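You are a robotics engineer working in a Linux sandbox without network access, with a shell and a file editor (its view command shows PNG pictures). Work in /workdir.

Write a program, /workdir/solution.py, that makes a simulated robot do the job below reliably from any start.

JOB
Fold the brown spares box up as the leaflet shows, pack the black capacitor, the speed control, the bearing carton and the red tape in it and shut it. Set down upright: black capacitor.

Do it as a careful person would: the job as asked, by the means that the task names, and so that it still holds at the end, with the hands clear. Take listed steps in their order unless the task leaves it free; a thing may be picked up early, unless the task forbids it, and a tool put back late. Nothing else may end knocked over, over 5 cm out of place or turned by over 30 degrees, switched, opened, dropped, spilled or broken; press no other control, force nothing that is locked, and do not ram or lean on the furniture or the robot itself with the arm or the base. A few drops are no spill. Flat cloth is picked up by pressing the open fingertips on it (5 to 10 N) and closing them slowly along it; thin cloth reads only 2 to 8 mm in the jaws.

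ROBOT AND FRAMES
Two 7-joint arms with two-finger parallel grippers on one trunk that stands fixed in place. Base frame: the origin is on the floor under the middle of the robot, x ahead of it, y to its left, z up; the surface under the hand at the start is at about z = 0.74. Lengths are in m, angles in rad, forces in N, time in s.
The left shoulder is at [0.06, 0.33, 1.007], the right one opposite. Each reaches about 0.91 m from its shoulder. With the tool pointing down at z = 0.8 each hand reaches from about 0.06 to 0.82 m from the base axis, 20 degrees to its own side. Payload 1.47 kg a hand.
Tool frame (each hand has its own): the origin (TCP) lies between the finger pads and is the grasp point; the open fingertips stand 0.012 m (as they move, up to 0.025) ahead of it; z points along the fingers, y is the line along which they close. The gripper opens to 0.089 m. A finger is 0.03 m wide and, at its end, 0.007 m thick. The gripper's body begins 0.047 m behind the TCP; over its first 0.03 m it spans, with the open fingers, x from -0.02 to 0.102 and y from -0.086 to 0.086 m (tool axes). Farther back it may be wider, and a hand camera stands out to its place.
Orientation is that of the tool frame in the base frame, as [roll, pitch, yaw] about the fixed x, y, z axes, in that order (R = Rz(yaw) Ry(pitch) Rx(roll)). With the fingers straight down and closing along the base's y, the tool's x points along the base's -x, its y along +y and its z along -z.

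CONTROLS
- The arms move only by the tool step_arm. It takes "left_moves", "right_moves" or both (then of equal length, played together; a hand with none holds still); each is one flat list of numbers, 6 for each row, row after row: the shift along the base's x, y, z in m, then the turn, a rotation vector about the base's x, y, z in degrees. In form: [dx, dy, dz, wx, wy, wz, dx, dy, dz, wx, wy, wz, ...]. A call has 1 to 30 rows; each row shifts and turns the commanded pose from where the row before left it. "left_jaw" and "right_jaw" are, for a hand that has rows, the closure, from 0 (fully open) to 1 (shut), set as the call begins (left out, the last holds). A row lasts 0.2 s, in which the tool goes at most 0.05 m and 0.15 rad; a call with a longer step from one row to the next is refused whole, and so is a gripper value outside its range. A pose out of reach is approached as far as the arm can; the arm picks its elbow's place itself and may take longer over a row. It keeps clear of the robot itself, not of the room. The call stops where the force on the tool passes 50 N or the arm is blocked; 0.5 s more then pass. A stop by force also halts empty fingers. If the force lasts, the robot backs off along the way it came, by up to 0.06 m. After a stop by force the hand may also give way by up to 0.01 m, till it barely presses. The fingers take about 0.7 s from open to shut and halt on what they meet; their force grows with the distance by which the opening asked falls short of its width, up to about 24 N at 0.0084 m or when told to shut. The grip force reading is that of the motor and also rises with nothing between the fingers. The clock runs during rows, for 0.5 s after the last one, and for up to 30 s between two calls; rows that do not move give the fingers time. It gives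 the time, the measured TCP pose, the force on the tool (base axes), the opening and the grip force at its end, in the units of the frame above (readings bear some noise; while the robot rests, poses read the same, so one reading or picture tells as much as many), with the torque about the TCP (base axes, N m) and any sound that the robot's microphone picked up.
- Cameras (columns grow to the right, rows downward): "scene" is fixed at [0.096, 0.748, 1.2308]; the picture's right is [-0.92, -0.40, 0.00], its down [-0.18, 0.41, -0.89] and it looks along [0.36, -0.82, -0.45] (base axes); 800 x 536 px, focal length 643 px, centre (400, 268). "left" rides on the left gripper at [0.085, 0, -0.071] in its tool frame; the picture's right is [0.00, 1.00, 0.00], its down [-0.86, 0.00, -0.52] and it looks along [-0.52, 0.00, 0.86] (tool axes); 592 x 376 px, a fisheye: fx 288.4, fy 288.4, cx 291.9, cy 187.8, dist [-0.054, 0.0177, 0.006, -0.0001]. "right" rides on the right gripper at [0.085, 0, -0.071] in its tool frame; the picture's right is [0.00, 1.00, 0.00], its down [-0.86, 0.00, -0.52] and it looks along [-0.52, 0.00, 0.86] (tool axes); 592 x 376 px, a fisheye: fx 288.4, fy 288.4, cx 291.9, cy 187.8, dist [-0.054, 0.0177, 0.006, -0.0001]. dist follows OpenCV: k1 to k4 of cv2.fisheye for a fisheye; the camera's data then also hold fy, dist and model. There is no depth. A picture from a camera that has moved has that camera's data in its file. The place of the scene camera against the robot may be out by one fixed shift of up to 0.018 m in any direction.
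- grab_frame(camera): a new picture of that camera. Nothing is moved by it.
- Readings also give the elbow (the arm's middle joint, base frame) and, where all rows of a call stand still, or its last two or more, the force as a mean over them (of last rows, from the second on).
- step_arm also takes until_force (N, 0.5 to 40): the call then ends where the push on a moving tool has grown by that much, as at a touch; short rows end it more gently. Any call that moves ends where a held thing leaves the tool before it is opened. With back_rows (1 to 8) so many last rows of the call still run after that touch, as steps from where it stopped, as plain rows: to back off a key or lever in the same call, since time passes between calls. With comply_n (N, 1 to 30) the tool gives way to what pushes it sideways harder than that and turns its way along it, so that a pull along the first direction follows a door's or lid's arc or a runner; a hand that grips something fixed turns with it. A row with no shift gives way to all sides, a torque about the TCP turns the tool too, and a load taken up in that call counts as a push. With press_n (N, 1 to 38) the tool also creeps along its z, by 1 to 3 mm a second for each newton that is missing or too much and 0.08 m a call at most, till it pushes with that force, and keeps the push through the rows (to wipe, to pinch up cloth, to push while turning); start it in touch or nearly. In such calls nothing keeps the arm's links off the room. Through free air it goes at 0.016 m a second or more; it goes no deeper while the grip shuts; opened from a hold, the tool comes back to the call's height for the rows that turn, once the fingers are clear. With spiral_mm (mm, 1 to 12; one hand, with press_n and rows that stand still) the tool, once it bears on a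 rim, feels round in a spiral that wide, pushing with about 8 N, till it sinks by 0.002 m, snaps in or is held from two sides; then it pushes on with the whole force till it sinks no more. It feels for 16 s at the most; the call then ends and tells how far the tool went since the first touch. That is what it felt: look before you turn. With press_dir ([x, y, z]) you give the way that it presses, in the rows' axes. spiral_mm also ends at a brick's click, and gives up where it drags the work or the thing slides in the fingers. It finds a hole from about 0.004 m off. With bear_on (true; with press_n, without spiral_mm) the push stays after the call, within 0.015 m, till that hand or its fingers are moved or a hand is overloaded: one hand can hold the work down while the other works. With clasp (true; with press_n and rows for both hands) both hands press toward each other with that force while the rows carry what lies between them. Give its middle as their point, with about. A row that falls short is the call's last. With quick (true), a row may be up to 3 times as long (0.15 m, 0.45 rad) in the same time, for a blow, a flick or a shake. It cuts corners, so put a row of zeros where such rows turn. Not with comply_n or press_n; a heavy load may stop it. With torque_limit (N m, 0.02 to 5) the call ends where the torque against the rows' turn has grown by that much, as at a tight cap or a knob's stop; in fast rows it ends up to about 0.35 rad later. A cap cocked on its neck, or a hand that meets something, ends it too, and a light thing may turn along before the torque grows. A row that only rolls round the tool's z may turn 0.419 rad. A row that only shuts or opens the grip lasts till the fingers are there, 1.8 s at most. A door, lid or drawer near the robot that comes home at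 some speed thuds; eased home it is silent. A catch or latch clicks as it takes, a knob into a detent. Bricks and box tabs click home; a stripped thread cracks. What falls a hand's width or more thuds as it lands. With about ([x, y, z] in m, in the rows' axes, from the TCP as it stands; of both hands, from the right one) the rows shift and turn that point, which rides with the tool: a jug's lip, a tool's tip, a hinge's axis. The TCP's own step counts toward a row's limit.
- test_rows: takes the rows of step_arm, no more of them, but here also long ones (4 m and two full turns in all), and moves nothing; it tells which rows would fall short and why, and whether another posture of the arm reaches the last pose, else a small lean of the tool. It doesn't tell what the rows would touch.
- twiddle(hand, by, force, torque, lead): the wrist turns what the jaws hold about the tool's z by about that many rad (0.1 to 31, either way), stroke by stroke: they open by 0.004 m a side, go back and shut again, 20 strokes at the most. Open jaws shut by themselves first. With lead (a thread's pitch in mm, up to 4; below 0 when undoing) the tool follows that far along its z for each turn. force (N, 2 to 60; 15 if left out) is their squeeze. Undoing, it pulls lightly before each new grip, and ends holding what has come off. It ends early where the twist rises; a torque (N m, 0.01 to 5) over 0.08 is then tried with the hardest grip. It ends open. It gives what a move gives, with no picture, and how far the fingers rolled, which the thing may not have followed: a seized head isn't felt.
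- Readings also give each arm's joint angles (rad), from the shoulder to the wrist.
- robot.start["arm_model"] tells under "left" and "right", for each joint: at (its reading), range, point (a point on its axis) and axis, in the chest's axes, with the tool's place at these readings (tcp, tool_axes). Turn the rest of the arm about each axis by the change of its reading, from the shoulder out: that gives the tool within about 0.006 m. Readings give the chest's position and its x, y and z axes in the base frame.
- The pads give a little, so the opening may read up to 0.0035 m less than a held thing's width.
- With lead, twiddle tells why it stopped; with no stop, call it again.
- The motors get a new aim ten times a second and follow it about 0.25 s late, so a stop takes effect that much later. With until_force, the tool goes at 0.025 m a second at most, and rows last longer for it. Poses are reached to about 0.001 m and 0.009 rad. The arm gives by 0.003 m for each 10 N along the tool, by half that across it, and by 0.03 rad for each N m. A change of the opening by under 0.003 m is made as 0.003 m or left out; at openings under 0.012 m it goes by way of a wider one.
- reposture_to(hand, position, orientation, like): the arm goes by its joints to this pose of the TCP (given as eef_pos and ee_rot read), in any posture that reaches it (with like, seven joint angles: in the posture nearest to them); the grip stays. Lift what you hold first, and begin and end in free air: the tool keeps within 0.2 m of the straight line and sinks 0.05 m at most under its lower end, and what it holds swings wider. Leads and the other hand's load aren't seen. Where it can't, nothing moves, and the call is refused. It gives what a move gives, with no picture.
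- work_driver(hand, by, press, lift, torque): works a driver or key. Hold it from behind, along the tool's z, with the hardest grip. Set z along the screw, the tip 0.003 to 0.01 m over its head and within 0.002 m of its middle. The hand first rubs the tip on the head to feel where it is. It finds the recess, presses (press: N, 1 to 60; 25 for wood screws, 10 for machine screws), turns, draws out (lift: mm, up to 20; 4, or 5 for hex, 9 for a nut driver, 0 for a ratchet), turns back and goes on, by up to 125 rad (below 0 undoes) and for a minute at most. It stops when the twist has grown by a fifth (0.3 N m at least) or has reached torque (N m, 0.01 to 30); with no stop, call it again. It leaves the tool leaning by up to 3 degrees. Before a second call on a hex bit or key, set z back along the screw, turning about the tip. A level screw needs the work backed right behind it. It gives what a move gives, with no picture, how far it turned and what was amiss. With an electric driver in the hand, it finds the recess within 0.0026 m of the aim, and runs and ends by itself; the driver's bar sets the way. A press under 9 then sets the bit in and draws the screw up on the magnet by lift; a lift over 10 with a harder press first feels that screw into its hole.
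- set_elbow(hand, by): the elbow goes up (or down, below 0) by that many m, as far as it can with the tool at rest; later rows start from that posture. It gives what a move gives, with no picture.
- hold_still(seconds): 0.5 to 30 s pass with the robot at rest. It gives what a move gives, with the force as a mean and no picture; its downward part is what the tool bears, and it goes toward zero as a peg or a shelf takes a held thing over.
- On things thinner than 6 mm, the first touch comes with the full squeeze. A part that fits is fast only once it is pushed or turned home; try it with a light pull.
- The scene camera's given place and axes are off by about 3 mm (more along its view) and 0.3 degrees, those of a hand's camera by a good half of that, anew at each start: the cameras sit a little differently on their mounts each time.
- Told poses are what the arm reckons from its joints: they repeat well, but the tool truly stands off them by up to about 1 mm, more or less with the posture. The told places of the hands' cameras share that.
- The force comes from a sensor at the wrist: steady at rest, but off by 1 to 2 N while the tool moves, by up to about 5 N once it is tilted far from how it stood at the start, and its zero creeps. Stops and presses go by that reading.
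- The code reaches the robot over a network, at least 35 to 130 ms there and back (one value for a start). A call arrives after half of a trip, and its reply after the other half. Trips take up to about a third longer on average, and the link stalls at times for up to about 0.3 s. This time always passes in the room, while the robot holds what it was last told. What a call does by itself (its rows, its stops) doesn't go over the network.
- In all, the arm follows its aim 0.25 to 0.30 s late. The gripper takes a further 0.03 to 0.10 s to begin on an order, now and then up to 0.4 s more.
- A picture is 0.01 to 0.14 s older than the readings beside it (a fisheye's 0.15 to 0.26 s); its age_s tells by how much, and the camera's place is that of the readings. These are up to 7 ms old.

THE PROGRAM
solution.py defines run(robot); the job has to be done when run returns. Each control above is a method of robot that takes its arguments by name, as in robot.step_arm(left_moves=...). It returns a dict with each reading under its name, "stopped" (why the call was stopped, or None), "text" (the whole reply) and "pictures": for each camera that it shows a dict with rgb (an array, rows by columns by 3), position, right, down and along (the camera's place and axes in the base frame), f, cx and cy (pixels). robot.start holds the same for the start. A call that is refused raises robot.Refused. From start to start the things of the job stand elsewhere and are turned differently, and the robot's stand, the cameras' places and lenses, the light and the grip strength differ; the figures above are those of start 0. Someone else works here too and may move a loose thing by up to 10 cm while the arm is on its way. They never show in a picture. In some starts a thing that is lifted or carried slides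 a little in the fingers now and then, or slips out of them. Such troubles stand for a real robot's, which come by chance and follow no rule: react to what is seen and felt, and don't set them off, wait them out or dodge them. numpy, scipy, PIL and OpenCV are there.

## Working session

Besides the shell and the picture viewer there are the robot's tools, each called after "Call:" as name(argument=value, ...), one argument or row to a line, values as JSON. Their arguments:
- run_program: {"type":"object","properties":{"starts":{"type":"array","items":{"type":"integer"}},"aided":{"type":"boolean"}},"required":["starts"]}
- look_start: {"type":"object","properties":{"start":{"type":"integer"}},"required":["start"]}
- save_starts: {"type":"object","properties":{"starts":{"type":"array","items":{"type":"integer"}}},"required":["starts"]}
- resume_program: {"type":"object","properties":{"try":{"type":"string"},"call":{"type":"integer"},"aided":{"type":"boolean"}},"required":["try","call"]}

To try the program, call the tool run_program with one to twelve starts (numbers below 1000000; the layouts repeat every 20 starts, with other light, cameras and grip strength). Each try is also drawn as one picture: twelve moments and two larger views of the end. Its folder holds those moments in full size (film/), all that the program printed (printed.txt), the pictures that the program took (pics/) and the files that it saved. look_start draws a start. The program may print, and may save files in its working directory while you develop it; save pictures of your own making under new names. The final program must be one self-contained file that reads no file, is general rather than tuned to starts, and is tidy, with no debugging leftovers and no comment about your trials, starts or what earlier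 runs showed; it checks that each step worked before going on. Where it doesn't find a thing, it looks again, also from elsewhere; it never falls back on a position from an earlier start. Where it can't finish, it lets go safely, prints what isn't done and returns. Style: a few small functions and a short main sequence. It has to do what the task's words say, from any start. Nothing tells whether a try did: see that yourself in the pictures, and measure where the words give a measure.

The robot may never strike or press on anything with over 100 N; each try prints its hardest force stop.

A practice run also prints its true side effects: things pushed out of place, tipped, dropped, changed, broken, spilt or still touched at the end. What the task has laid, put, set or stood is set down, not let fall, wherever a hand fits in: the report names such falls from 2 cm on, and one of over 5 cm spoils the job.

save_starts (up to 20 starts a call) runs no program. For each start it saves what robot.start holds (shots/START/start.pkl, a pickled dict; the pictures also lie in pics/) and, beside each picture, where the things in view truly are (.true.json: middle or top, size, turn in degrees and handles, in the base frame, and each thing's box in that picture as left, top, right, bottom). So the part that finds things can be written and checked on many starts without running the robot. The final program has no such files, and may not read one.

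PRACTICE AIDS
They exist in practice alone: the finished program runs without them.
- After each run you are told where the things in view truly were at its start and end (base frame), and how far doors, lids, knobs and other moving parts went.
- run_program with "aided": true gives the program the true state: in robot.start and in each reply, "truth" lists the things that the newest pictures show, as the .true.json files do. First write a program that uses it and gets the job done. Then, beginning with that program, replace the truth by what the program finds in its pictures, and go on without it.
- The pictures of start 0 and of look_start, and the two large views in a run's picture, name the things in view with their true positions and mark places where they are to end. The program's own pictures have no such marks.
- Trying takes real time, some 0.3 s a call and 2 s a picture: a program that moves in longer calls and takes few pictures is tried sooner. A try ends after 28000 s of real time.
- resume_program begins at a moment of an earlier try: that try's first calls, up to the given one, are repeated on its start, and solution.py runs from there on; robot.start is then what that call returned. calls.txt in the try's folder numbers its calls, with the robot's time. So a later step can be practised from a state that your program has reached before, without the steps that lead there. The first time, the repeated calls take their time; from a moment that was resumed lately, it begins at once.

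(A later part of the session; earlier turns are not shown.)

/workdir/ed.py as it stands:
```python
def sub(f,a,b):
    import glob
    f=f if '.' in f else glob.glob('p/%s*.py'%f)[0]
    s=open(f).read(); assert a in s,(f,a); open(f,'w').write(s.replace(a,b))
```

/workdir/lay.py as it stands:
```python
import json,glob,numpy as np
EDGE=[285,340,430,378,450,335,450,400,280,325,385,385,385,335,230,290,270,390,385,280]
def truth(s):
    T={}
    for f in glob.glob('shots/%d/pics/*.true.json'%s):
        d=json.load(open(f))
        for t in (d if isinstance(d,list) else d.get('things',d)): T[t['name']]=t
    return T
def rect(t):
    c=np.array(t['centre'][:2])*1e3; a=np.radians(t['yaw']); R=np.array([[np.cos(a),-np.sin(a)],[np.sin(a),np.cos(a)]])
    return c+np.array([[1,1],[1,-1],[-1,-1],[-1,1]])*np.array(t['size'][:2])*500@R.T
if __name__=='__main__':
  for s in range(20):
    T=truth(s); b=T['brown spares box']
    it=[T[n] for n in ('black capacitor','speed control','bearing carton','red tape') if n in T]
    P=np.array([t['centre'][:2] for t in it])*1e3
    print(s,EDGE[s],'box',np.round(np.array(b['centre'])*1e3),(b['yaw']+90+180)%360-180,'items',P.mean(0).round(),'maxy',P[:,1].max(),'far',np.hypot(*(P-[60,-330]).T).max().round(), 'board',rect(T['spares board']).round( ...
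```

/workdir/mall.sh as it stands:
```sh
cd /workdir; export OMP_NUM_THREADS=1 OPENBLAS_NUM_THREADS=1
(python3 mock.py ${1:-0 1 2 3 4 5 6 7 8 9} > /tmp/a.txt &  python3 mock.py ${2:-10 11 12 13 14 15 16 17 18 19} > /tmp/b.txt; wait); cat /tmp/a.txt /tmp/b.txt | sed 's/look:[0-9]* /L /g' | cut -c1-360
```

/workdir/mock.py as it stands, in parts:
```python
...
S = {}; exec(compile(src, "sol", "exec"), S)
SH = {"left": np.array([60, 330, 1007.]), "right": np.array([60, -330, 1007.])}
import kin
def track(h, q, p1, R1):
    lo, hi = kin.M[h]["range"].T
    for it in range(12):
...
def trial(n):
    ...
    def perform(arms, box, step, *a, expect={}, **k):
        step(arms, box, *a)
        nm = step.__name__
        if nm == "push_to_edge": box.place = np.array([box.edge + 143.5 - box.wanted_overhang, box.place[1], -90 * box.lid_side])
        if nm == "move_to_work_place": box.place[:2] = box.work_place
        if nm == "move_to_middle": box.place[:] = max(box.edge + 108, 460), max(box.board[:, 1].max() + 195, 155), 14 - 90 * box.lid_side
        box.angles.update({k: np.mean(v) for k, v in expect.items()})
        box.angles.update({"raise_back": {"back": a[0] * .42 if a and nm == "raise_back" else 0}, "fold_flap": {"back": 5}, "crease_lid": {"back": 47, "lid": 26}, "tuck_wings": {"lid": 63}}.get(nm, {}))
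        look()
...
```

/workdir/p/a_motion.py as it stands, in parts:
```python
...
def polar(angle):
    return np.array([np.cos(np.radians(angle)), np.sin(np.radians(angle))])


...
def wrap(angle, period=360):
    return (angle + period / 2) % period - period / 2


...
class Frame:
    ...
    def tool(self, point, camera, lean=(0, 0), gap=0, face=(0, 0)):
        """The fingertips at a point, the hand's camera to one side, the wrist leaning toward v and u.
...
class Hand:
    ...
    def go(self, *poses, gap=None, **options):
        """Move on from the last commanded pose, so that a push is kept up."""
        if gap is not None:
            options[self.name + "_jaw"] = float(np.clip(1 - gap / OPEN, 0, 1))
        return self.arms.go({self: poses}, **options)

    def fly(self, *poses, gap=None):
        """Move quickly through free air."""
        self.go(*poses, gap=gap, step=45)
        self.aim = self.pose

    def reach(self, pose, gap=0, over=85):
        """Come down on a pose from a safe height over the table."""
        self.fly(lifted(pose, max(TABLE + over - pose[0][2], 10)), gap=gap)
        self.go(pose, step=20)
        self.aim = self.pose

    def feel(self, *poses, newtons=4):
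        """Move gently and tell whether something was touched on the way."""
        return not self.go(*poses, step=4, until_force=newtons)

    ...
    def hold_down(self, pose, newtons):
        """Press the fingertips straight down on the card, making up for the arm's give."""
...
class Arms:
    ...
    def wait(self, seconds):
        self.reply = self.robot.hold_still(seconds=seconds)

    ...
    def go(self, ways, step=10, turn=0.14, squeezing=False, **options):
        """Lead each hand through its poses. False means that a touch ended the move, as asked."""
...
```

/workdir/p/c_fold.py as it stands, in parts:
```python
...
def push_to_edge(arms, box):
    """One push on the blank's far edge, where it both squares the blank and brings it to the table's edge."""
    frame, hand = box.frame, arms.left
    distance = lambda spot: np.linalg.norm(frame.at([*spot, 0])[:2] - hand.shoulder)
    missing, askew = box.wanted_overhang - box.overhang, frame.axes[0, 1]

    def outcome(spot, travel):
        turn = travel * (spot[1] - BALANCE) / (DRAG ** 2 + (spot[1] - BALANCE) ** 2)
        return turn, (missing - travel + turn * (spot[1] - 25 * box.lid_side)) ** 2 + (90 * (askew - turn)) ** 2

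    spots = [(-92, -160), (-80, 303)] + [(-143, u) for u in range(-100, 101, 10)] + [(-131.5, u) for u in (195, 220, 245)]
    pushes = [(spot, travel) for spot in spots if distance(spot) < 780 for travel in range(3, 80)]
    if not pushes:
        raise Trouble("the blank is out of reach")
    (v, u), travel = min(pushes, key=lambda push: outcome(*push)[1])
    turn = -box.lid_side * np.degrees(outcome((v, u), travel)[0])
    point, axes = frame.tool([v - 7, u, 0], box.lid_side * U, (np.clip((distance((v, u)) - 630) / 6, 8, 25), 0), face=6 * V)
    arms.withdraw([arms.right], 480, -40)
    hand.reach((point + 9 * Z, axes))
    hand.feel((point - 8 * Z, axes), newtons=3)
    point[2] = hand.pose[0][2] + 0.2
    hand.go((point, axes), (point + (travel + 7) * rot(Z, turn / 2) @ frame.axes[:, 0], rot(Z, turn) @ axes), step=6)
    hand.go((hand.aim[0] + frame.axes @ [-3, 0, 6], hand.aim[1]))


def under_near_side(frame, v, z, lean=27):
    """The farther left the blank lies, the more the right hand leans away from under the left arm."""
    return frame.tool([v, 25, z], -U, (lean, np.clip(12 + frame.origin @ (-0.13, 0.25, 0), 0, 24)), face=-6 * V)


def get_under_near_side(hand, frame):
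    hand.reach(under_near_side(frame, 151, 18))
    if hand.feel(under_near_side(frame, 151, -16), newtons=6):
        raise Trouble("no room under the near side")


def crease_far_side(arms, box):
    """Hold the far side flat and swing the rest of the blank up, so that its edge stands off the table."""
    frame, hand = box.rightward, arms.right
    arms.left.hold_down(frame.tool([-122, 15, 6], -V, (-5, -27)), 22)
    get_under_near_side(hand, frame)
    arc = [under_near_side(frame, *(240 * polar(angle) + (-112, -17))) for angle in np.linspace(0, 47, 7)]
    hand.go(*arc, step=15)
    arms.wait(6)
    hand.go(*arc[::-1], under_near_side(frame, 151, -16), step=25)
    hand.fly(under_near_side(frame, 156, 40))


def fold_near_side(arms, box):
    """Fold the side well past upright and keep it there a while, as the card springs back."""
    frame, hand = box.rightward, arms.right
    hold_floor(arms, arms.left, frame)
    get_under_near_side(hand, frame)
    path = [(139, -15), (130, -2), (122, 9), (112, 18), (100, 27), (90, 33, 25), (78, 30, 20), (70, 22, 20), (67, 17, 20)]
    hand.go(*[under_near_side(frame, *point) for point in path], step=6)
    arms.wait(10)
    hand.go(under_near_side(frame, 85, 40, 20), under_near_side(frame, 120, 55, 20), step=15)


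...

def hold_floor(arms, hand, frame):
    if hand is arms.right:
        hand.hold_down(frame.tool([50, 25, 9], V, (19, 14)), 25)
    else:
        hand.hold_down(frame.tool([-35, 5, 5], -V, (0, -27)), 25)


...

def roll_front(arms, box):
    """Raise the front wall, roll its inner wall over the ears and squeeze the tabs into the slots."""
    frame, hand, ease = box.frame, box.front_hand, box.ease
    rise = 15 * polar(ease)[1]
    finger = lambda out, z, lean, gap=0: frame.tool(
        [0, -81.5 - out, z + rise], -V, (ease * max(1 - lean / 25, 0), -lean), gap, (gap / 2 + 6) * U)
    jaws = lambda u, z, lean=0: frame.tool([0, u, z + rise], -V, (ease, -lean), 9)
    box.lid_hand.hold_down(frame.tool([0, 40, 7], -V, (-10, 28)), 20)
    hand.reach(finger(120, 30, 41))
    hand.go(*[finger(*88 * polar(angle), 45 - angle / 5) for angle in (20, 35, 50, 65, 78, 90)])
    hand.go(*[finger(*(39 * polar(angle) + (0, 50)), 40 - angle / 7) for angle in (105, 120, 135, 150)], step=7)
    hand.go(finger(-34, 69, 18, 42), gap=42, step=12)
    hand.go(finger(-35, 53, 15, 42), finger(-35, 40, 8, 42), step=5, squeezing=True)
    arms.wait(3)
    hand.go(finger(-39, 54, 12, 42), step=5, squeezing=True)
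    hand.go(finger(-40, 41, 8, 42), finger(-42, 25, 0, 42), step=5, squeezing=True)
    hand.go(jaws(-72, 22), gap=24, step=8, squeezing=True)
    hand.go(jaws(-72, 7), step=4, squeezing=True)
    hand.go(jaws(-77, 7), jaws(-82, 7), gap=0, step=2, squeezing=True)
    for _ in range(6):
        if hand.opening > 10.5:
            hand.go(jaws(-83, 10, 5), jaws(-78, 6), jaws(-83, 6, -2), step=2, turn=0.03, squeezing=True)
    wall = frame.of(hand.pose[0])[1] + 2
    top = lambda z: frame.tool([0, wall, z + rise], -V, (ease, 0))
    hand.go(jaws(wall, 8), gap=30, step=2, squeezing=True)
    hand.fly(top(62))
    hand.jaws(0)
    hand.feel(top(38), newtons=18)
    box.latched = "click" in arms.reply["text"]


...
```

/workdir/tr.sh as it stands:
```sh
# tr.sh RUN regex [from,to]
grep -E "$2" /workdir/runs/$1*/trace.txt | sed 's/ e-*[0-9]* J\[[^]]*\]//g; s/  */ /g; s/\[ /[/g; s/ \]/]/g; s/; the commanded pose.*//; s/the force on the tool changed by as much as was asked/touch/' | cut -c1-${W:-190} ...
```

Call:
run_program(
  starts=[0,6,12,15],
  aided=true,
)

```text
start 0: the program ran to its end; ended at 113 s after 69 calls; force stops 0; side effects: none; picture: runs/052_start0/film.png
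truly, at the start (base frame, m): brown spares box middle [0.479, 0.177, 0.741], turned 152.0 degrees; black capacitor middle [0.409, -0.301, 0.768], turned -50.0 degrees; brown spares box inside top [0.478, 0.176, 0.743], turned 152.0 degrees; speed control middle [0.543, -0.308, 0.77], turned -61.0 degrees; bearing carton middle [0.494, -0.24, 0.764], turned -47.0 degrees; red tape middle [0.46, -0.368, 0.761], turned -55.0 degrees; brown spares box back wall middle [0.429, 0.084, 0.741], turned to -0.0 degrees (shut 90.0, open 0.0); brown spares box left back ear middle [0.536, 0.028, 0.741], turned to 0.0 degrees (shut 90.0, open 0.0); brown spares box lid middle [0.382, -0.005, 0.741], turned to -0.0 degrees (shut 90.0, open 0.0); brown spares box left side middle [0.585, 0.121, 0.741], turned to 0.0 degrees (shut 90.0, open 0.0); brown spares box right back ear middle [0.323, 0.141, 0.741], turned to 0.0 degrees (shut 90.0, open 0.0); brown spares box left lid wing middle [0.478, -0.059, 0.741], turned to 0.0 degrees (shut 90.0, open 0.0); brown spares box right side middle [0.372, 0.234, 0.741], turned to 0.0 degrees (shut 90.0, open 0.0); brown spares box right lid wing middle [0.283, 0.045, 0.741], turned to 0.0 degrees (shut 90.0, open 0.0); spares board middle [0.478, -0.303, 0.746], turned -55.0 degrees; brown spares box front wall middle [0.529, 0.271, 0.741], turned to -0.0 degrees (shut 90.0, open 0.0)
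truly, at the end (base frame, m): brown spares box middle [0.381, 0.201, 0.742], turned 169.0 degrees; black capacitor middle [0.409, -0.301, 0.768], turned -50.0 degrees; brown spares box inside top [0.381, 0.199, 0.743], turned 169.0 degrees; speed control middle [0.543, -0.308, 0.77], turned -61.0 degrees; bearing carton middle [0.494, -0.24, 0.764], turned -47.0 degrees; red tape middle [0.46, -0.368, 0.761], turned -55.0 degrees; brown spares box inner wall middle [0.411, 0.358, 0.742], turned to 0.1 degrees (shut 90.0, open 0.0); brown spares box wall top middle [0.406, 0.331, 0.742], turned to -0.1 degrees (shut 90.0, open 0.0); brown spares box front wall middle [0.401, 0.304, 0.742], turned to 0.0 degrees (shut 90.0, open 0.0); brown spares box left front ear middle [0.52, 0.283, 0.742], turned to 0.2 degrees (shut 90.0, open 0.0); brown spares box left lid wing middle [0.449, -0.026, 0.742], turned to 0.0 degrees (shut 90.0, open 0.0); brown spares box left back ear middle [0.479, 0.074, 0.742], turned to 0.5 degrees (shut 90.0, open 0.0); brown spares box lid middle [0.342, -0.002, 0.741], turned to 0.0 degrees (shut 90.0, open 0.0); brown spares box back wall middle [0.361, 0.097, 0.742], turned to -0.0 degrees (shut 90.0, open 0.0); brown spares box left side middle [0.499, 0.178, 0.742], turned to -0.0 degrees (shut 90.0, open 0.0); brown spares box right front ear middle [0.283, 0.329, 0.742], turned to 0.0 degrees (shut 90.0, open 0.0)
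truly, parts that move: brown spares box back wall turns from 90 (shut) to 0 (open) degrees: -0 at the start, -0 to -0 on the way, -0 at the end; brown spares box left back ear turns from 90 (shut) to 0 (open) degrees: 0 at the start, 0 to 0.5 on the way, 0.5 at the end; brown spares box lid turns from 90 (shut) to 0 (open) degrees: -0 at the start, -0 to -0 on the way, 0 at the end; brown spares box left side turns from 90 (shut) to 0 (open) degrees: 0 at the start, -0.1 to 0 on the way, -0 at the end; brown spares box right back ear turns from 90 (shut) to 0 (open) degrees: 0 at the start, 0 to 0 on the way, 0 at the end; brown spares box left lid wing turns from 90 (shut) to 0 (open) degrees: 0 at the start, 0 to 0 on the way, 0 at the end; brown spares box right side turns from 90 (shut) to 0 (open) degrees: 0 at the start, 0 to 0 on the way, 0 at the end; brown spares box right lid wing turns from 90 (shut) to 0 (open) degrees: 0 at the start, 0 to 0 on the way, -0 at the end
J [ 0.1 -0.2 -0.   2.2 -0.   1.   0.1] [ 0.3 -0.2 -0.   2.1 -0.1  1.   0.4]
12 first 479,177,-118
edge 285 work [450. 230.]
32 h_to_edge 427,191,-113
51 h_to_edge 390,190,-103
crease_far_side: a pose is out of reach
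71 _far_side 387,193,-102
crease_far_side: a pose is out of reach
91 _far_side 384,197,-102
crease_far_side: a pose is out of reach
112 _far_side 381,201,-101
FAIL Trouble('could not crease far side') perform:713

start 6: the program ran to its end; ended at 360 s after 165 calls; force stops 0; side effects: none; picture: runs/052_start6/film.png
truly, at the start (base frame, m): brown spares box middle [0.601, 0.2, 0.741], turned -156.0 degrees; black capacitor middle [0.569, -0.375, 0.768], turned -13.0 degrees; brown spares box inside top [0.601, 0.198, 0.743], turned -156.0 degrees; speed control middle [0.681, -0.302, 0.77], turned -24.0 degrees; bearing carton middle [0.602, -0.275, 0.764], turned -10.0 degrees; red tape middle [0.65, -0.398, 0.761], turned -18.0 degrees; spares board middle [0.626, -0.336, 0.746], turned -18.0 degrees; brown spares box right side middle [0.491, 0.15, 0.741], turned to 0.0 degrees (shut 90.0, open 0.0); brown spares box right back ear middle [0.534, 0.055, 0.741], turned to 0.0 degrees (shut 90.0, open 0.0); brown spares box right front ear middle [0.447, 0.248, 0.741], turned to -0.0 degrees (shut 90.0, open 0.0); brown spares box back wall middle [0.644, 0.103, 0.741], turned to -0.0 degrees (shut 90.0, open 0.0); brown spares box right lid wing middle [0.586, -0.036, 0.741], turned to 0.0 degrees (shut 90.0, open 0.0); brown spares box lid middle [0.685, 0.012, 0.741], turned to 0.0 degrees (shut 90.0, open 0.0); brown spares box front wall middle [0.557, 0.296, 0.741], turned to -0.0 degrees (shut 90.0, open 0.0); brown spares box wall top middle [0.546, 0.321, 0.741], turned to -0.0 degrees (shut 90.0, open 0.0); brown spares box inner wall middle [0.535, 0.346, 0.741], turned to 0.0 degrees (shut 90.0, open 0.0)
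truly, at the end (base frame, m): brown spares box middle [0.538, 0.154, 0.742], turned -178.0 degrees; black capacitor middle [0.569, -0.375, 0.768], turned -13.0 degrees; brown spares box inside top [0.538, 0.153, 0.743], turned -178.0 degrees; speed control middle [0.681, -0.302, 0.77], turned -24.0 degrees; bearing carton middle [0.602, -0.275, 0.764], turned -10.0 degrees; red tape middle [0.65, -0.398, 0.761], turned -18.0 degrees; brown spares box inner wall middle [0.535, 0.255, 0.808], turned to 1.5 degrees (shut 90.0, open 0.0); brown spares box wall top middle [0.534, 0.264, 0.783], turned to 55.9 degrees (shut 90.0, open 0.0); brown spares box front wall middle [0.535, 0.251, 0.761], turned to 52.4 degrees (shut 90.0, open 0.0); brown spares box left front ear middle [0.606, 0.232, 0.769], turned to 94.9 degrees (shut 90.0, open 0.0); brown spares box right front ear middle [0.464, 0.228, 0.769], turned to 94.5 degrees (shut 90.0, open 0.0); brown spares box lid middle [0.544, -0.052, 0.741], turned to 0.0 degrees (shut 90.0, open 0.0); brown spares box right back ear middle [0.467, 0.075, 0.769], turned to 91.5 degrees (shut 90.0, open 0.0); brown spares box left back ear middle [0.613, 0.081, 0.768], turned to 95.2 degrees (shut 90.0, open 0.0); brown spares box back wall middle [0.541, 0.049, 0.741], turned to -0.0 degrees (shut 90.0, open 0.0); brown spares box right lid wing middle [0.434, -0.058, 0.742], turned to 0.1 degrees (shut 90.0, open 0.0)
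truly, parts that move: brown spares box right side turns from 90 (shut) to 0 (open) degrees: 0 at the start, 0 to 137.4 on the way, 87.5 at the end; brown spares box right back ear turns from 90 (shut) to 0 (open) degrees: 0 at the start, -5.9 to 172 on the way, 91.5 at the end; brown spares box right front ear turns from 90 (shut) to 0 (open) degrees: -0 at the start, -5.9 to 172 on the way, 94.5 at the end; brown spares box back wall turns from 90 (shut) to 0 (open) degrees: -0 at the start, -0.5 to 14.6 on the way, -0 at the end; brown spares box right lid wing turns from 90 (shut) to 0 (open) degrees: 0 at the start, 0 to 0.1 on the way, 0.1 at the end; brown spares box lid turns from 90 (shut) to 0 (open) degrees: 0 at the start, -0.5 to 0.2 on the way, 0 at the end; brown spares box front wall turns from 90 (shut) to 0 (open) degrees: -0 at the start, -0 to 94.4 on the way, 52.4 at the end; brown spares box wall top turns from 90 (shut) to 0 (open) degrees: -0 at the start, -0.1 to 95.5 on the way, 55.9 at the end
J [ 0.1 -0.2  0.   2.2 -0.   1.   0.1] [ 0.3 -0.2  0.   2.1 -0.   1.   0.3]
11 first 601,200,-66
edge 450 work [552.  168.8]
27 h_to_edge 535,181,-71
62 _far_side 531,174,-67 far17
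99 near_side 533,178,-67 near88
113 ork_place 553,167,-90
152 _far_side 549,165,-90 far88
184 fold_ear 547,161,-90 nfe94
215 fold_ear 542,160,-89 ffe95
239 fold_ear 539,161,-88 nbe94
271 fold_ear 537,159,-88 fbe95
302 ase_front 538,159,-88 front39
360 oll_front 538,154,-88 front52 top56
FAIL Trouble('could not roll front') perform:713

start 12: the program ran to its end; ended at 664 s after 335 calls; force stops 0; side effects: none; picture: runs/052_start12/film.png
truly, at the start (base frame, m): brown spares box middle [0.526, 0.193, 0.741], turned -163.0 degrees; black capacitor middle [0.437, -0.291, 0.768], turned -8.0 degrees; brown spares box inside top [0.527, 0.191, 0.743], turned -163.0 degrees; speed control middle [0.542, -0.207, 0.77], turned -19.0 degrees; bearing carton middle [0.46, -0.189, 0.764], turned -5.0 degrees; red tape middle [0.52, -0.307, 0.761], turned -13.0 degrees; brown spares box right back ear middle [0.442, 0.057, 0.741], turned to 0.0 degrees (shut 90.0, open 0.0); brown spares box right side middle [0.411, 0.157, 0.741], turned to 0.0 degrees (shut 90.0, open 0.0); brown spares box back wall middle [0.558, 0.092, 0.741], turned to -0.0 degrees (shut 90.0, open 0.0); brown spares box right lid wing middle [0.483, -0.04, 0.741], turned to 0.0 degrees (shut 90.0, open 0.0); brown spares box lid middle [0.587, -0.004, 0.741], turned to 0.0 degrees (shut 90.0, open 0.0); brown spares box right front ear middle [0.379, 0.26, 0.741], turned to -0.0 degrees (shut 90.0, open 0.0); brown spares box front wall middle [0.495, 0.294, 0.741], turned to -0.0 degrees (shut 90.0, open 0.0); brown spares box left back ear middle [0.672, 0.128, 0.741], turned to 0.0 degrees (shut 90.0, open 0.0); spares board middle [0.49, -0.247, 0.746], turned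 -13.0 degrees; brown spares box wall top middle [0.487, 0.32, 0.741], turned to -0.0 degrees (shut 90.0, open 0.0)
truly, at the end (base frame, m): brown spares box middle [0.492, 0.152, 0.741], turned -166.0 degrees; brown spares box inside top [0.493, 0.151, 0.743], turned -166.0 degrees; brown spares box wall top middle [0.473, 0.228, 0.79], turned to 85.9 degrees (shut 90.0, open 0.0); brown spares box front wall middle [0.473, 0.232, 0.766], turned to 89.4 degrees (shut 90.0, open 0.0); brown spares box inner wall middle [0.474, 0.225, 0.766], turned to 93.2 degrees (shut 90.0, open 0.0); brown spares box lid flap middle [0.476, 0.218, 0.763], turned to 98.7 degrees (shut 90.0, open 0.0); brown spares box back wall middle [0.512, 0.073, 0.766], turned to 90.5 degrees (shut 90.0, open 0.0); brown spares box lid middle [0.493, 0.148, 0.786], turned to 92.2 degrees (shut 90.0, open 0.0); brown spares box left back ear middle [0.579, 0.093, 0.766], turned to 90.0 degrees (shut 90.0, open 0.0); brown spares box left lid wing middle [0.583, 0.172, 0.767], turned to 87.8 degrees (shut 90.0, open 0.0); brown spares box left side middle [0.586, 0.175, 0.766], turned to 89.5 degrees (shut 90.0, open 0.0); brown spares box right lid wing middle [0.403, 0.128, 0.767], turned to 87.8 degrees (shut 90.0, open 0.0); brown spares box right side middle [0.398, 0.129, 0.766], turned to 89.5 degrees (shut 90.0, open 0.0); spares board middle [0.49, -0.247, 0.746], turned -13.0 degrees; box leaflet middle [0.836, 0.011, 0.873], turned -102.0 degrees
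truly, parts that move: brown spares box right back ear turns from 90 (shut) to 0 (open) degrees: 0 at the start, -6.1 to 172 on the way, 90 at the end; brown spares box right side turns from 90 (shut) to 0 (open) degrees: 0 at the start, 0 to 137.5 on the way, 89.5 at the end; brown spares box back wall turns from 90 (shut) to 0 (open) degrees: -0 at the start, -0.1 to 90.5 on the way, 90.5 at the end; brown spares box right lid wing turns from 90 (shut) to 0 (open) degrees: 0 at the start, 0 to 100.3 on the way, 87.8 at the end; brown spares box lid turns from 90 (shut) to 0 (open) degrees: 0 at the start, -1.1 to 92.2 on the way, 92.2 at the end; brown spares box right front ear turns from 90 (shut) to 0 (open) degrees: -0 at the start, -6.1 to 172 on the way, 89.6 at the end; brown spares box front wall turns from 90 (shut) to 0 (open) degrees: -0 at the start, -0 to 93.9 on the way, 89.4 at the end; brown spares box left back ear turns from 90 (shut) to 0 (open) degrees: 0 at the start, -9.7 to 172 on the way, 90 at the end
J [ 0.1 -0.2  0.   2.2 -0.   1.   0.1] [ 0.4 -0.2 -0.1  2.1 -0.1  1.   0.4]
12 first 526,193,-73
edge 385 work [487.  213.6]
27 h_to_edge 495,199,-83
62 _far_side 497,202,-83 far30
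96 near_side 500,204,-82 near88
109 ork_place 488,214,-90
148 _far_side 484,211,-89 far88
178 fold_ear 482,209,-89 nfe94
209 fold_ear 478,206,-88 ffe94
234 fold_ear 477,206,-88 nbe95
265 fold_ear 474,204,-88 fbe96
295 ase_front 475,205,-88 front39
336 oll_front 476,207,-88 front89 top84 inner95 nfe90 ffe90
367 aise_back 476,207,-88 back31
388 fold_wing 476,206,-88 nw35
408 fold_wing 476,207,-88 fw36
433 fold_flap 476,207,-88 flap99
458 aise_back 476,207,-88 back10
484 pack 476,207,-88
507 pack 476,207,-88
532 pack 476,207,-88
555 pack 476,207,-88
591 rease_lid 476,207,-88 back47 lid25
600 to_middle 492,154,-76
629 uck_wings 492,152,-76 back84 lid70 nw87 nbe90 fw87 fbe89
663 _lid_shut 492,152,-76 back90 lid92

start 15: the program ran to its end; ended at 241 s after 121 calls; force stops 0; side effects: none; picture: runs/052_start15/film.png
truly, at the start (base frame, m): brown spares box middle [0.467, 0.227, 0.741], turned -16.0 degrees; black capacitor middle [0.458, -0.218, 0.768], turned -157.0 degrees; brown spares box inside top [0.467, 0.229, 0.743], turned -16.0 degrees; speed control middle [0.411, -0.344, 0.77], turned -168.0 degrees; bearing carton middle [0.49, -0.317, 0.764], turned -154.0 degrees; red tape middle [0.379, -0.247, 0.761], turned -162.0 degrees; brown spares box wall top middle [0.431, 0.099, 0.741], turned to -0.0 degrees (shut 90.0, open 0.0); brown spares box front wall middle [0.438, 0.125, 0.741], turned to -0.0 degrees (shut 90.0, open 0.0); brown spares box inner wall middle [0.423, 0.073, 0.741], turned to -0.0 degrees (shut 90.0, open 0.0); brown spares box right front ear middle [0.554, 0.091, 0.741], turned to -0.0 degrees (shut 90.0, open 0.0); brown spares box left front ear middle [0.321, 0.156, 0.741], turned to -0.0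 degrees (shut 90.0, open 0.0); brown spares box right side middle [0.583, 0.195, 0.741], turned to 0.0 degrees (shut 90.0, open 0.0); brown spares box left side middle [0.35, 0.26, 0.741], turned to 0.0 degrees (shut 90.0, open 0.0); spares board middle [0.435, -0.283, 0.746], turned -162.0 degrees; brown spares box back wall middle [0.495, 0.329, 0.741], turned to -0.0 degrees (shut 90.0, open 0.0); brown spares box right back ear middle [0.611, 0.296, 0.741], turned to 0.0 degrees (shut 90.0, open 0.0)
truly, at the end (base frame, m): brown spares box middle [0.385, 0.23, 0.741], turned -10.0 degrees; black capacitor middle [0.458, -0.218, 0.768], turned -157.0 degrees; brown spares box inside top [0.385, 0.231, 0.743], turned -10.0 degrees; speed control middle [0.411, -0.344, 0.77], turned -168.0 degrees; bearing carton middle [0.49, -0.317, 0.764], turned -154.0 degrees; red tape middle [0.379, -0.247, 0.761], turned -162.0 degrees; brown spares box lid middle [0.42, 0.433, 0.742], turned to -0.0 degrees (shut 90.0, open 0.0); brown spares box right front ear middle [0.486, 0.104, 0.742], turned to 0.1 degrees (shut 90.0, open 0.0); brown spares box right lid wing middle [0.529, 0.418, 0.742], turned to 0.0 degrees (shut 90.0, open 0.0); brown spares box back wall middle [0.403, 0.334, 0.742], turned to 0.0 degrees (shut 90.0, open 0.0); brown spares box right back ear middle [0.521, 0.313, 0.742], turned to 0.2 degrees (shut 90.0, open 0.0); brown spares box inner wall middle [0.358, 0.072, 0.742], turned to -0.0 degrees (shut 90.0, open 0.0); brown spares box wall top middle [0.363, 0.098, 0.742], turned to -0.0 degrees (shut 90.0, open 0.0); brown spares box front wall middle [0.367, 0.125, 0.742], turned to 0.0 degrees (shut 90.0, open 0.0); brown spares box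 lid flap middle [0.436, 0.528, 0.742], turned to -0.0 degrees (shut 90.0, open 0.0); brown spares box left lid wing middle [0.311, 0.455, 0.742], turned to 0.1 degrees (shut 90.0, open 0.0)
truly, parts that move: brown spares box wall top turns from 90 (shut) to 0 (open) degrees: -0 at the start, -0 to -0 on the way, -0 at the end; brown spares box front wall turns from 90 (shut) to 0 (open) degrees: -0 at the start, -0 to -0 on the way, 0 at the end; brown spares box inner wall turns from 90 (shut) to 0 (open) degrees: -0 at the start, -0 to -0 on the way, -0 at the end; brown spares box right front ear turns from 90 (shut) to 0 (open) degrees: -0 at the start, -0 to 0.2 on the way, 0.1 at the end; brown spares box left front ear turns from 90 (shut) to 0 (open) degrees: -0 at the start, -0 to -0 on the way, -0 at the end; brown spares box right side turns from 90 (shut) to 0 (open) degrees: 0 at the start, -0.1 to 0.1 on the way, 0.1 at the end; brown spares box left side turns from 90 (shut) to 0 (open) degrees: 0 at the start, 0 to 0.1 on the way, 0.1 at the end; brown spares box back wall turns from 90 (shut) to 0 (open) degrees: -0 at the start, -0 to 0.1 on the way, 0 at the end
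J [ 0.1 -0.2 -0.   2.2 -0.   1.   0.1] [ 0.4 -0.2 -0.   2.1 -0.1  1.   0.4]
13 first 467,227,74
edge 290 work [450. 230.]
31 h_to_edge 397,236,80
crease_far_side: a pose is out of reach
49 _far_side 394,239,80 far30
fold_near_side: a pose is out of reach
68 near_side 392,241,80 near88
move_to_work_place: no hold on the near side
83 ork_place 392,241,80
121 _far_side 390,239,80 far88
145 fold_ear 389,239,80 nfe94
175 fold_ear 388,236,80
206 fold_ear 387,233,80
241 fold_ear 385,230,80
FAIL Trouble('could not fold ear') perform:713
```

```bash
cd /workdir; grep -h "out of reach" runs/052_start0/trace.txt runs/052_start15/trace.txt | cut -c1-420; grep -c "out of reach" runs/052*/trace.txt;  W=150 sh tr.sh 052_start6 'roll_front' 7,22;  W=150 sh tr.sh 052_start12 'roll_front' 7,22
```

```text
61 crease_far_side:381 r [259.8 176.2 103.4] F[1.  0.2 0.8] g0.0 e-207 J[ 0.9  0.3  0.5  2.  -0.8  0.9  0.8] (l F[-1  0 23]) right hand out of reach, approached as far as the arm can: row 11 (row 11: the arm would meet the other arm; short by 0.012 m and 0.052 rad) 
64 let_go:244 r [239.  174.9 146.3] F[0.6 0.3 0.7] g0.0 e-224 J[ 0.9  0.2  0.6  2.  -0.7  1.   0.7] (l F[-1  0 23]) right hand out of reach, approached as far as the arm can: row 6 (row 6: the arm would meet the other arm; short by 0.003 m and 0.0 rad) 
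65 let_go:244 r [239.4 174.9 146. ] F[0.7 0.5 0.6] g0.0 e-223 J[ 0.9  0.2  0.6  2.  -0.7  1.   0.7] (l F[-1  0 23]) right hand out of reach, approached as far as the arm can: row 1 (row 1: the arm would meet the other arm; short by 0.012 m and 0.0 rad) 
81 crease_far_side:381 r [251.6 182.7  99.9] F[0.6 0.4 1.1] g0.0 e-202 J[ 0.9  0.3  0.5  2.  -0.8  0.9  0.8] (l F[ 0 -1 21]) right hand out of reach, approached as far as the arm can: row 11 (row 11: the arm would meet the other arm; short by 0.005 m and 0.017 rad) 
81 crease_far_side:381 r [251.5 182.7 100.3] F[0.9 0.4 1. ] g0.0 e-204 J[ 0.9  0.3  0.5  2.  -0.8  0.9  0.8] (l F[ 0 -1 21]) right hand out of reach, approached as far as the arm can: row 1 (row 1: the arm would meet the other arm; short by 0.017 m and 0.07 rad) 
84 let_go:244 r [237.5 181.1 128.4] F[0.6 0.5 0.8] g0.0 e-217 J[ 0.9  0.3  0.5  2.  -0.8  0.9  0.7] (l F[ 0 -1 21]) right hand out of reach, approached as far as the arm can: row 4 (row 4: the arm would meet the other arm; short by 0.009 m and 0.0 rad) 
84 let_go:244 r [237.7 181.2 128.3] F[0.9 0.6 0.7] g0.0 e-216 J[ 0.9  0.3  0.5  2.  -0.8  0.9  0.7] (l F[ 0 -1 21]) right hand out of reach, approached as far as the arm can: row 1 (row 1: the arm would meet the other arm; short by 0.019 m and 0.0 rad) 
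102 crease_far_side:381 r [249.5 185.3  98.8] F[0.7 0.3 1. ] g0.0 e-205 J[ 0.9  0.3  0.5  2.  -0.9  0.8  0.8] (l F[-3  0 25]) right hand out of reach, approached as far as the arm can: row 11 (row 11: the arm would meet the other arm; short by 0.004 m and 0.017 rad) 
103 crease_far_side:381 r [249.4 185.3  98.9] F[0.8 0.3 1.1] g0.0 e-205 J[ 0.9  0.3  0.5  2.  -0.9  0.8  0.8] (l F[-3  0 24]) right hand out of reach, approached as far as the arm can: row 1 (row 1: the arm would meet the other arm; short by 0.017 m and 0.07 rad) 
105 let_go:244 r [229.2 181.5 138.6] F[0.5 0.7 1. ] g0.0 e-224 J[ 0.9  0.2  0.6  2.  -0.8  0.9  0.7] (l F[-2  0 24]) right hand out of reach, approached as far as the arm can: row 5 (row 5: the arm would meet the other arm; short by 0.006 m and 0.0 rad) 
106 let_go:244 r [229.5 181.5 138.3] F[0.6 0.6 0.9] g0.0 e-224 J[ 0.9  0.2  0.6  2.  -0.8  0.9  0.7] (l F[-2  0 24]) right hand out of reach, approached as far as the arm can: row 1 (row 1: the arm would meet the other arm; short by 0.015 m and 0.0 rad) 
40 crease_far_side:381 r [257.2 222.3  98.5] F[-0.1 -0.1 -0.2] g0.0 e-194 J[ 1.   0.4  0.4  2.  -1.   0.7  0.9] (l F[ 0 -1 18]) right hand out of reach, approached as far as the arm can: row 13 (row 13: the arm would meet the other arm; short by 0.027 m and 0.105 rad) 
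43 let_go:244 r [240.3 214.6 130.5] F[ 0.   0.3 -0.5] g0.0 e-213 J[ 1.   0.3  0.4  2.  -0.9  0.7  0.8] (l F[ 0 -1 18]) right hand out of reach, approached as far as the arm can: row 5 (row 5: the arm would meet the other arm; short by 0.005 m and 0.0 rad) 
44 let_go:244 r [240.1 214.4 131.9] F[-0.3 -0.1 -0.3] g0.0 e-213 J[ 1.   0.3  0.4  2.  -0.9  0.7  0.8] (l F[ 0 -1 18]) right hand out of reach, approached as far as the arm can: row 1 (row 1: the arm would meet the other arm; short by 0.013 m and 0.0 rad) 
60 fold_near_side:393 r [247.  233.2  92.6] F[ 0.1  0.1 -0.2] g0.0 e-187 J[ 1.   0.4  0.4  2.  -1.   0.7  0.9] (l F[ 0  0 24]) right hand out of reach, approached as far as the arm can: row 13 (row 13: the arm would meet the other arm; short by 0.018 m and 0.07 rad) 
62 let_go:244 r [229.5 224.1 127.3] F[-0.3 -0.3  0.2] g0.0 e-207 J[ 1.1  0.3  0.4  2.  -0.9  0.7  0.8] (l F[ 0  0 24]) right hand out of reach, approached as far as the arm can: row 5 (row 5: the arm would meet the other arm; short by 0.01 m and 0.0 rad) 
63 let_go:244 r [229.2 223.9 127.4] F[-0.2 -0.3  0.1] g0.0 e-207 J[ 1.1  0.3  0.4  2.  -0.9  0.7  0.8] (l F[ 0  0 24]) right hand out of reach, approached as far as the arm can: row 1 (row 1: the arm would meet the other arm; short by 0.02 m and 0.0 rad) 
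runs/052_start0/trace.txt:11
runs/052_start12/trace.txt:0
runs/052_start15/trace.txt:6
runs/052_start6/trace.txt:0
316 roll_front:474 l [535.8 246.6 85.2] F[0.2 1.4 -0.3] g0.0 (r F[1 0 18]) FW88 IW4 WT5
318 roll_front:475 l [537.6 213.3 70.4] F[-0.5 2.2 4.1] g0.0 (r F[1 0 18]) FW93 IW13 LFE120 LS82 RFE114 WT39
319 roll_front:476 l [536.9 232.6 61.6] F[0.9 2.2 2.7] g43.7 (r F[1 0 18]) IW8 LS79 RFE126 RS81 WT33
322 roll_front:477 l [537.9 230.1 39.1] F[0.9 -0.9 5.9] g45.2 (r F[1 0 18]) FW88 IW10 LFE103 RFE101 WT61
326 roll_front:479 l [535.7 229.3 47.5] F[0.3 3.2 0.7] g43.7 (r F[1 0 18]) FW93 IW4 LFE106 RFE108 WT45
329 roll_front:480 l [537.2 225.3 28.4] F[-1.2 1.5 5.8] g45.2 (r F[1 0 18]) IW8 LS80 WT57
330 roll_front:481 l [537.4 231.7 28.2] F[-1.5 3. 9.7] g32.4 (r F[1 0 17]) IW11 LFE105 LS83 RFE105 RS83 WT62
332 roll_front:482 l [538.5 233.3 16.7] F[-4.4 6.4 17.7] g33.5 (r F[1 0 18]) FW90 IW9 LS88 RS88 WT80
334 roll_front:483 l [538.8 238.8 14.2] F[1.3 -0.3 10.8] g33.1 (r F[1 0 18]) FW83 LFE96 LS89 RFE96 RS89 WT91
336 roll_front:486 l [538.6 239.6 13.4] F[-1.5 -0.6 11.4] g33.9 (r F[1 0 18]) WT93
339 roll_front:486 l [538.6 240. 12.9] F[-2.1 -0.3 11.6] g34.3 (r F[1 0 17]) LS91 RS91 WT95
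342 roll_front:486 l [538.8 239.5 12.6] F[-1.7 -0.7 11.2] g34.3 (r F[1 0 17]) 
345 roll_front:486 l [538.8 239.5 12.6] F[-2.6 -0.4 10.9] g33.9 (r F[1 0 18]) 
348 roll_front:486 l [538.9 239.3 12.2] F[-4.1 -0.6 10.5] g34.3 (r F[1 0 17]) 
351 roll_front:486 l [539. 239. 11.8] F[-3.8 -1.1 10.8] g34.3 (r F[1 0 17]) FW84
353 roll_front:489 l [538.7 237.3 14.3] F[-1.5 0.9 5.4] g33.9 stopped in row 3 (left hand): the held thing left the tool
309 roll_front:474 l [471.5 291.5 85.5] F[-0.8 1.2 0.6] g0.0 (r F[-2 -1 18]) FW88 IW4 WT5
311 roll_front:475 l [473.8 258.2 70.1] F[-0.6 2.4 4.] g0.0 (r F[-2 -2 18]) FW93 IW13 LFE119 LS82 RFE115 WT40
312 roll_front:476 l [473. 277.1 62.7] F[-0.1 0.8 4.] g42.0 (r F[-2 -2 19]) IW11 LFE117 LS80 RFE123 WT42
314 roll_front:477 l [473.8 275.1 43.5] F[-5. -2.5 16.] g43.7 (r F[-1 -1 18]) FW91 IW18 LFE115 LS90 RFE115 RS90 WT77
318 roll_front:479 l [472. 273.3 48.5] F[-0.4 1.3 2.6] g42.0 (r F[-2 -2 19]) IW12 LFE100 RFE100 RS88 WT74
320 roll_front:480 l [472.7 268.8 27.1] F[-2.3 -2.1 6.3] g43.7 (r F[-2 -1 18]) IW26 LFE94 LS92 RFE94 RS92 WT99
322 roll_front:481 l [472.7 275.5 25.4] F[-1.5 -0.5 7.4] g25.2 (r F[-2 -1 18]) IW46
323 roll_front:482 l [473.1 275.3 15.1] F[0.4 -0.3 -0.4] g25.2 stopped in row 3 (left hand): the held thing left the tool
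324 roll_front:482 l [474.3 275.3 12.] F[-2.6 -1.4 9.2] g25.5 r [476.4 164.9 5.4] F[-3.7 -3.9 22.] g0.0 
326 roll_front:483 l [474.7 280.2 11.8] F[-1.5 -9.5 10.8] g19.6 (r F[-2 0 20]) FW89 IW81 LFE90 LS90 RFE90 RS90 WT84 box475,207,1,-178,0
329 roll_front:486 l [474.6 285.5 11.8] F[-2.2 -2.9 11.7] g9.5 (r F[-2 0 20]) FW90 IW108 LS88 RS88 WT72
330 roll_front:489 l [472.1 284.7 8.] F[-0.6 -0.2 -0.1] g29.7 (r F[-2 0 20]) IW101 WT78
331 roll_front:490 l [472.4 284.2 62.4] F[-0.3 -0.1 0.2] g29.7 (r F[-2 1 20]) 
332 roll_front:491 l [472.2 284.3 62.4] F[-0.4 0.1 0.1] g0.0 (r F[-2 0 20]) 
334 roll_front:492 l [472.9 283.8 51.3] F[-0.6 0. 1.1] g0.0 (r F[-2 -1 4]) heard: click, click stopped in row 7 (left hand): touch
```

```bash
cd /workdir
python3 - <<'E'
from ed import sub
s=open('p/c_fold.py').read()
a=s.index('def roll_front'); b=s.index('    hand.go(jaws(-72, 22)')
s=s[:a]+'''def at_front(box, u, z, lean=0, gap=0, face=0):
    """A pose of the front hand over the box's middle line, its wrist leaning away from the lid."""
    ease = box.ease * max(1 - lean / 25, 0)
    return box.frame.tool([0, u, z + 12 * polar(ease)[1]], -V, (ease, -lean), gap, face * U)


def crease_wall_top(arms, box):
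    """Stand the front panels up against the ears and bend the outer ones over, then let all spring back."""
    hand, finger = box.front_hand, lambda u, z, lean: at_front(box, u, z, lean, face=6)
    hand.reach(finger(-201, 30, 41))
    hand.go(*[finger(*((86 + angle / 10) * polar(180 - angle) + (-81.5, 0)), 45 - angle / 5) for angle in range(20, 91, 14)])
    hand.go(*[finger(*((45 - angle / 9) * polar(90 - angle) + (-81.5, 50)), 27 - angle / 3) for angle in range(15, 76, 15)],
            finger(-48, 42, 0), step=7)
    arms.wait(4)
    hand.go(finger(-52, 66, 10), finger(-75, 78, 30), finger(-130, 72, 45), step=15)


def roll_front(arms, box):
    """Raise the front wall, roll its inner wall over the ears and squeeze the tabs into the slots."""
    frame, hand = box.frame, box.front_hand
    finger = lambda u, z, lean: at_front(box, u, z, lean, 40, 26)
    jaws = lambda u, z, lean=0: at_front(box, u, z, lean)
    box.lid_hand.hold_down(frame.tool([0, 40, 7], -V, (-10, 28)), 20)
    if box.angles["top"] + box.angles["inner"] < 45:
        crease_wall_top(arms, box)
    hand.reach(finger(-135, 66, 45), gap=40)
    hand.go(finger(-85, 72, 42), finger(-55, 72, 36), squeezing=True)
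    hand.go(finger(-48, 60, 25), finger(-46, 48, 15), finger(-43, 38, 8), finger(-40, 25, 0), step=5, squeezing=True)
'''+s[b:]
a=s.index('    top = lambda z: frame.tool([0, wall'); b=s.index('    box.latched =')
s=s[:a]+'''    hand.go(jaws(wall, 8), gap=30, step=2, squeezing=True)
    hand.fly(jaws(wall, 62))
    hand.jaws(0)
    hand.feel(jaws(wall, 38), newtons=18)
'''+s[b:]
a=s.index('def under_near_side'); b=s.index('def get_under_near_side')
s=s[:a]+'''def dodge(frame):
    """How far the right hand has to lean to the right to keep its wrist off the left shoulder."""
    for lean in range(0, 27, 2):
        point, axes = frame.tool([156, 10 + 2 * lean, 0], -U, (27, lean))
        if np.linalg.norm((point - 270 * axes[:, 2])[:2] - (60, 330)) > 215:
            break
    return lean


def under_near_side(frame, v, z, lean=27):
    return frame.tool([v, 10 + 2 * dodge(frame), z], -U, (lean, dodge(frame)), face=-6 * V)


'''+s[b:]
open('p/c_fold.py','w').write(s)
sub('c_','frame.tool([-122, 15, 6]','frame.tool([-122, 1.5 * dodge(frame), 6]')
sub('c_','''    hold_floor(arms, arms.left, frame)
    get_under''','''    hold_floor(arms, arms.left, frame, 1.5 * dodge(frame))
    get_under''')
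sub('c_','def hold_floor(arms, hand, frame):','def hold_floor(arms, hand, frame, u=5):')
sub('c_','frame.tool([-35, 5, 5]','frame.tool([-35, u, 5]')
sub('mock.py','box.place[1], -90 * box.lid_side])','box.place[1] + (15 if wrap(box.place[2] + 90, 180) < 0 else 0), -90 * box.lid_side + .6 * wrap(box.place[2] + 90, 180)]); print("dodge", S["dodge"](box.rightward), end=" ")')
sub('mock.py','import kin\n','import kin\nwrap = S["wrap"]\n')
E
sh mall.sh
```

```text
dodge 26 0 [450. 230.] 568s near_side:401 gap 26; fold_ear:449 gap 10; L gap 19; oll_front:495 rJ6 24; fold_wing:573 rJ6 -102; fold_wing:572 rSHORT 3; fold_wing:575 rlim7 0; L rJ6 -32; L rrepost 201; fold_flap:588 elbowy 453; fold_flap:591 rJ6 22; aise_back:546 rJ6 -49; aise_back:550 elbowy 509; rease_lid:613 rJ6 -60; rease_lid:615 elbowy 527; rease_lid:613 
dodge 10 1 [450. 230.] 571s fold_ear:448 llim4 9
dodge 0 2 [532. 181.] 560s _far_side:389 gap 3; L gap 0; near_side:401 gap 10; fold_ear:449 gap 5; fold_wing:572 rJ6 13; L rJ6 21
dodge 6 3 [480. 212.] 564s near_side:401 gap 26; fold_ear:449 gap 14; fold_wing:572 rJ6 21
dodge 0 4 [552. 272.] 563s _far_side:389 gap -44; _far_side:391 rfar 648; _far_side:391 rSHORT 17; L gap -50; L rrepost 71; near_side:401 gap 18; near_side:405 rfar 648; near_side:403 rSHORT 10; L rfar 648; L rSHORT 341; L rlim4 0; ork_place:419 rSHORT 356; ork_place:418 rlim4 0; _far_side:433 rSHORT 319; _far_side:433 rlim4 0; fold_ear:447 rSHORT 319; fold_
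dodge 22 5 [450. 230.] 566s near_side:401 gap 29; near_side:403 rJ6 24; fold_ear:449 gap 14; L gap 27; fold_wing:572 rJ6 9; L rJ6 19
dodge 0 6 [552. 169.] 581s fold_ear:448 lfar 645; fold_wing:576 rfar 648; fold_wing:575 rSHORT 55; fold_wing:575 rlim4 0; L rSHORT 7; L rfar 648; L rrepost 67; pack:712 rfar 637; uck_wings:634 rlim7 13
7 [502. 199.] 545s near_side:401 gap 24; fold_ear:449 gap 17; uck_wings:636 gap 25
dodge 26 8 [450. 230.] 567s near_side:403 rJ6 22; fold_ear:449 gap 15; fold_wing:572 rJ6 16; L rJ6 24
dodge 10 9 [450. 230.] 569s fold_ear:448 llim4 10; fold_ear:449 gap 29; uck_wings:634 elbowy 412
dodge 22 10 [487. 270.] 572s _far_side:393 rJ6 21; near_side:403 rJ6 21; fold_ear:449 gap 15; pack:705 rJ6 20
dodge 0 11 [487. 208.] 570s fold_ear:449 gap 27; pack:704 rJ6 23
dodge 0 12 [487. 214.] 574s fold_ear:448 llim4 14
dodge 26 13 [450. 230.] 564s near_side:403 rJ6 18; fold_ear:449 gap 19; pack:704 rJ6 24
dodge 20 14 [450. 230.] 563s h_to_edge:362 lJ6 20; fold_ear:449 gap 18
dodge 26 15 [450. 230.] 560s near_side:403 rJ6 22; fold_ear:449 gap 16; L gap 28; ase_front:468 rJ6 22; oll_front:499 rJ6 0; fold_wing:572 llim4 8
dodge 20 16 [450. 230.] 562s fold_ear:449 gap 18; pack:704 rJ6 9; uck_wings:634 elbowy 410
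dodge 26 17 [492. 234.] 565s _far_side:389 gap 27; L gap 26; fold_ear:449 gap 10; fold_wing:572 rJ6 18; L rJ6 24
dodge 26 18 [487. 208.] 565s _far_side:389 gap -13; L gap -18; near_side:401 gap 6; fold_ear:449 gap 3; oll_front:495 rJ6 21; aise_back:550 elbowy 492; aise_back:546 rJ6 -51; fold_wing:573 rJ6 -92; fold_wing:575 rlim7 0; L rJ6 -32; fold_flap:588 elbowy 524; fold_flap:589 rJ6 -40; L elbowy 486; pack:704 rJ6 23; rease_lid:613 rJ6 -62; rease_lid:616 elbowy 513;
dodge 18 19 [450. 230.] 565s near_side:401 gap 28; ork_place:418 rJ6 21; fold_ear:449 gap 13; L gap 26; fold_wing:572 rJ6 5; L rJ6 16; uck_wings:634 elbowy 410
```

```bash
cd /workdir; python3 - <<'E'
from ed import sub
sub('c_','for travel in range(3, 80)]','for travel in range(3, 330, 3)]')
sub('c_','''    turn = -box.lid_side * np.degrees''','''    travel = min(travel, 85)
    turn = -box.lid_side * np.degrees''')
sub('c_','(90 * (askew - turn))','(110 * (askew - turn))')
sub('c_','''    for lean in range(0, 27, 2):
        point, axes = frame.tool([156, 10 + 2 * lean, 0], -U, (27, lean))''','''    for lean in range(int(np.clip(12 + frame.origin @ (-0.13, 0.25, 0), 0, 24)), 27):
        point, axes = frame.tool([156, 22 + lean, 0], -U, (27, lean))''')
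sub('c_','[v, 10 + 2 * dodge(frame), z]','[v, 22 + dodge(frame), z]')
sub('c_','[-122, 1.5 * dodge(frame), 6]','[-122, 15, 6]')
sub('c_','frame, 1.5 * dodge(frame))','frame, 2 + dodge(frame))')
sub('mock.py','box.place[:2] = box.work_place','box.place[:] = *box.work_place, -90 * box.lid_side')
sub('mock.py','+ .6 * wrap(box.place[2] + 90, 180)','+ .3 * wrap(box.place[2] + 90, 180)')
E
sh mall.sh; python3 - <<'E'
import lay,numpy as np
for n in range(20):
    b=lay.truth(n)['brown spares box']; y=(b['yaw']+90)%180-90; x=b['centre'][0]*1e3
    print(n,'yaw %d room %d;'%(y, x-lay.EDGE[n]-143.5+np.clip((lay.EDGE[n]-170)/3,20,35)),end=' ')
E
```

```text
dodge 18 0 [450. 230.] 566s ork_place:419 rJ6 23; fold_ear:450 gap 23
dodge 17 1 [450. 230.] 565s fold_ear:450 gap 22
dodge 0 2 [532. 181.] 563s near_side:402 gap 28; fold_ear:450 gap 19
dodge 0 3 [480. 212.] 567s fold_ear:450 gap 21
dodge 19 4 [552. 272.] 562s fold_ear:450 gap 8; L rfar 638; uck_wings:637 gap 21
dodge 17 5 [450. 230.] 568s fold_ear:450 gap 22
dodge 0 6 [552. 169.] 565s fold_ear:449 lfar 639; fold_ear:450 gap 18; fold_wing:572 lSHORT 3; fold_flap:588 lSHORT 3; uck_wings:635 rlim7 12
7 [502. 199.] 544s near_side:402 gap 27; fold_ear:450 gap 21; uck_wings:637 gap 25
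dodge 26 8 [450. 230.] 569s near_side:404 rJ6 17; fold_ear:450 gap 22; uck_wings:635 elbowy 419
dodge 14 9 [450. 230.] 564s fold_ear:450 gap 22
dodge 25 10 [487. 270.] 568s _far_side:394 rJ6 16; near_side:404 rJ6 16; fold_ear:450 gap 13; pack:706 rJ6 19
dodge 0 11 [487. 208.] 564s fold_ear:450 gap 21; pack:705 rJ6 24
dodge 0 12 [487. 214.] 563s fold_ear:450 gap 20
dodge 26 13 [450. 230.] 564s near_side:404 rJ6 18; fold_ear:450 gap 23; pack:705 rJ6 24
dodge 21 14 [450. 230.] 563s h_to_edge:363 lJ6 20; fold_ear:450 gap 21
dodge 24 15 [450. 230.] 562s near_side:404 rJ6 20; fold_ear:450 gap 24; fold_wing:573 llim4 8
dodge 19 16 [450. 230.] 562s fold_ear:450 gap 21; pack:705 rJ6 8; uck_wings:635 elbowy 416
dodge 26 17 [492. 234.] 569s fold_ear:450 gap 17
dodge 26 18 [487. 208.] 567s fold_ear:450 gap 22; pack:705 rJ6 14
dodge 13 19 [450. 230.] 567s h_to_edge:363 lJ6 24; ork_place:419 rJ6 21; fold_ear:450 gap 22; uck_wings:635 elbowy 416
0 yaw -28 room 85; 1 yaw 13 room 75; 2 yaw -27 room 59; 3 yaw -14 room 102; 4 yaw -10 room 78; 5 yaw -16 room 29; 6 yaw 24 room 42; 7 yaw -4 room 11; 8 yaw -13 room 75; 9 yaw 11 room 53; 10 yaw 5 room 107; 11 yaw 9 room 61; 12 yaw 17 room 32; 13 yaw -7 room 95; 14 yaw -6 room 13; 15 yaw -16 room 68; 16 yaw -7 room 35; 17 yaw -16 room 122; 18 yaw -38 room 114; 19 yaw -18 room 40; 
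```

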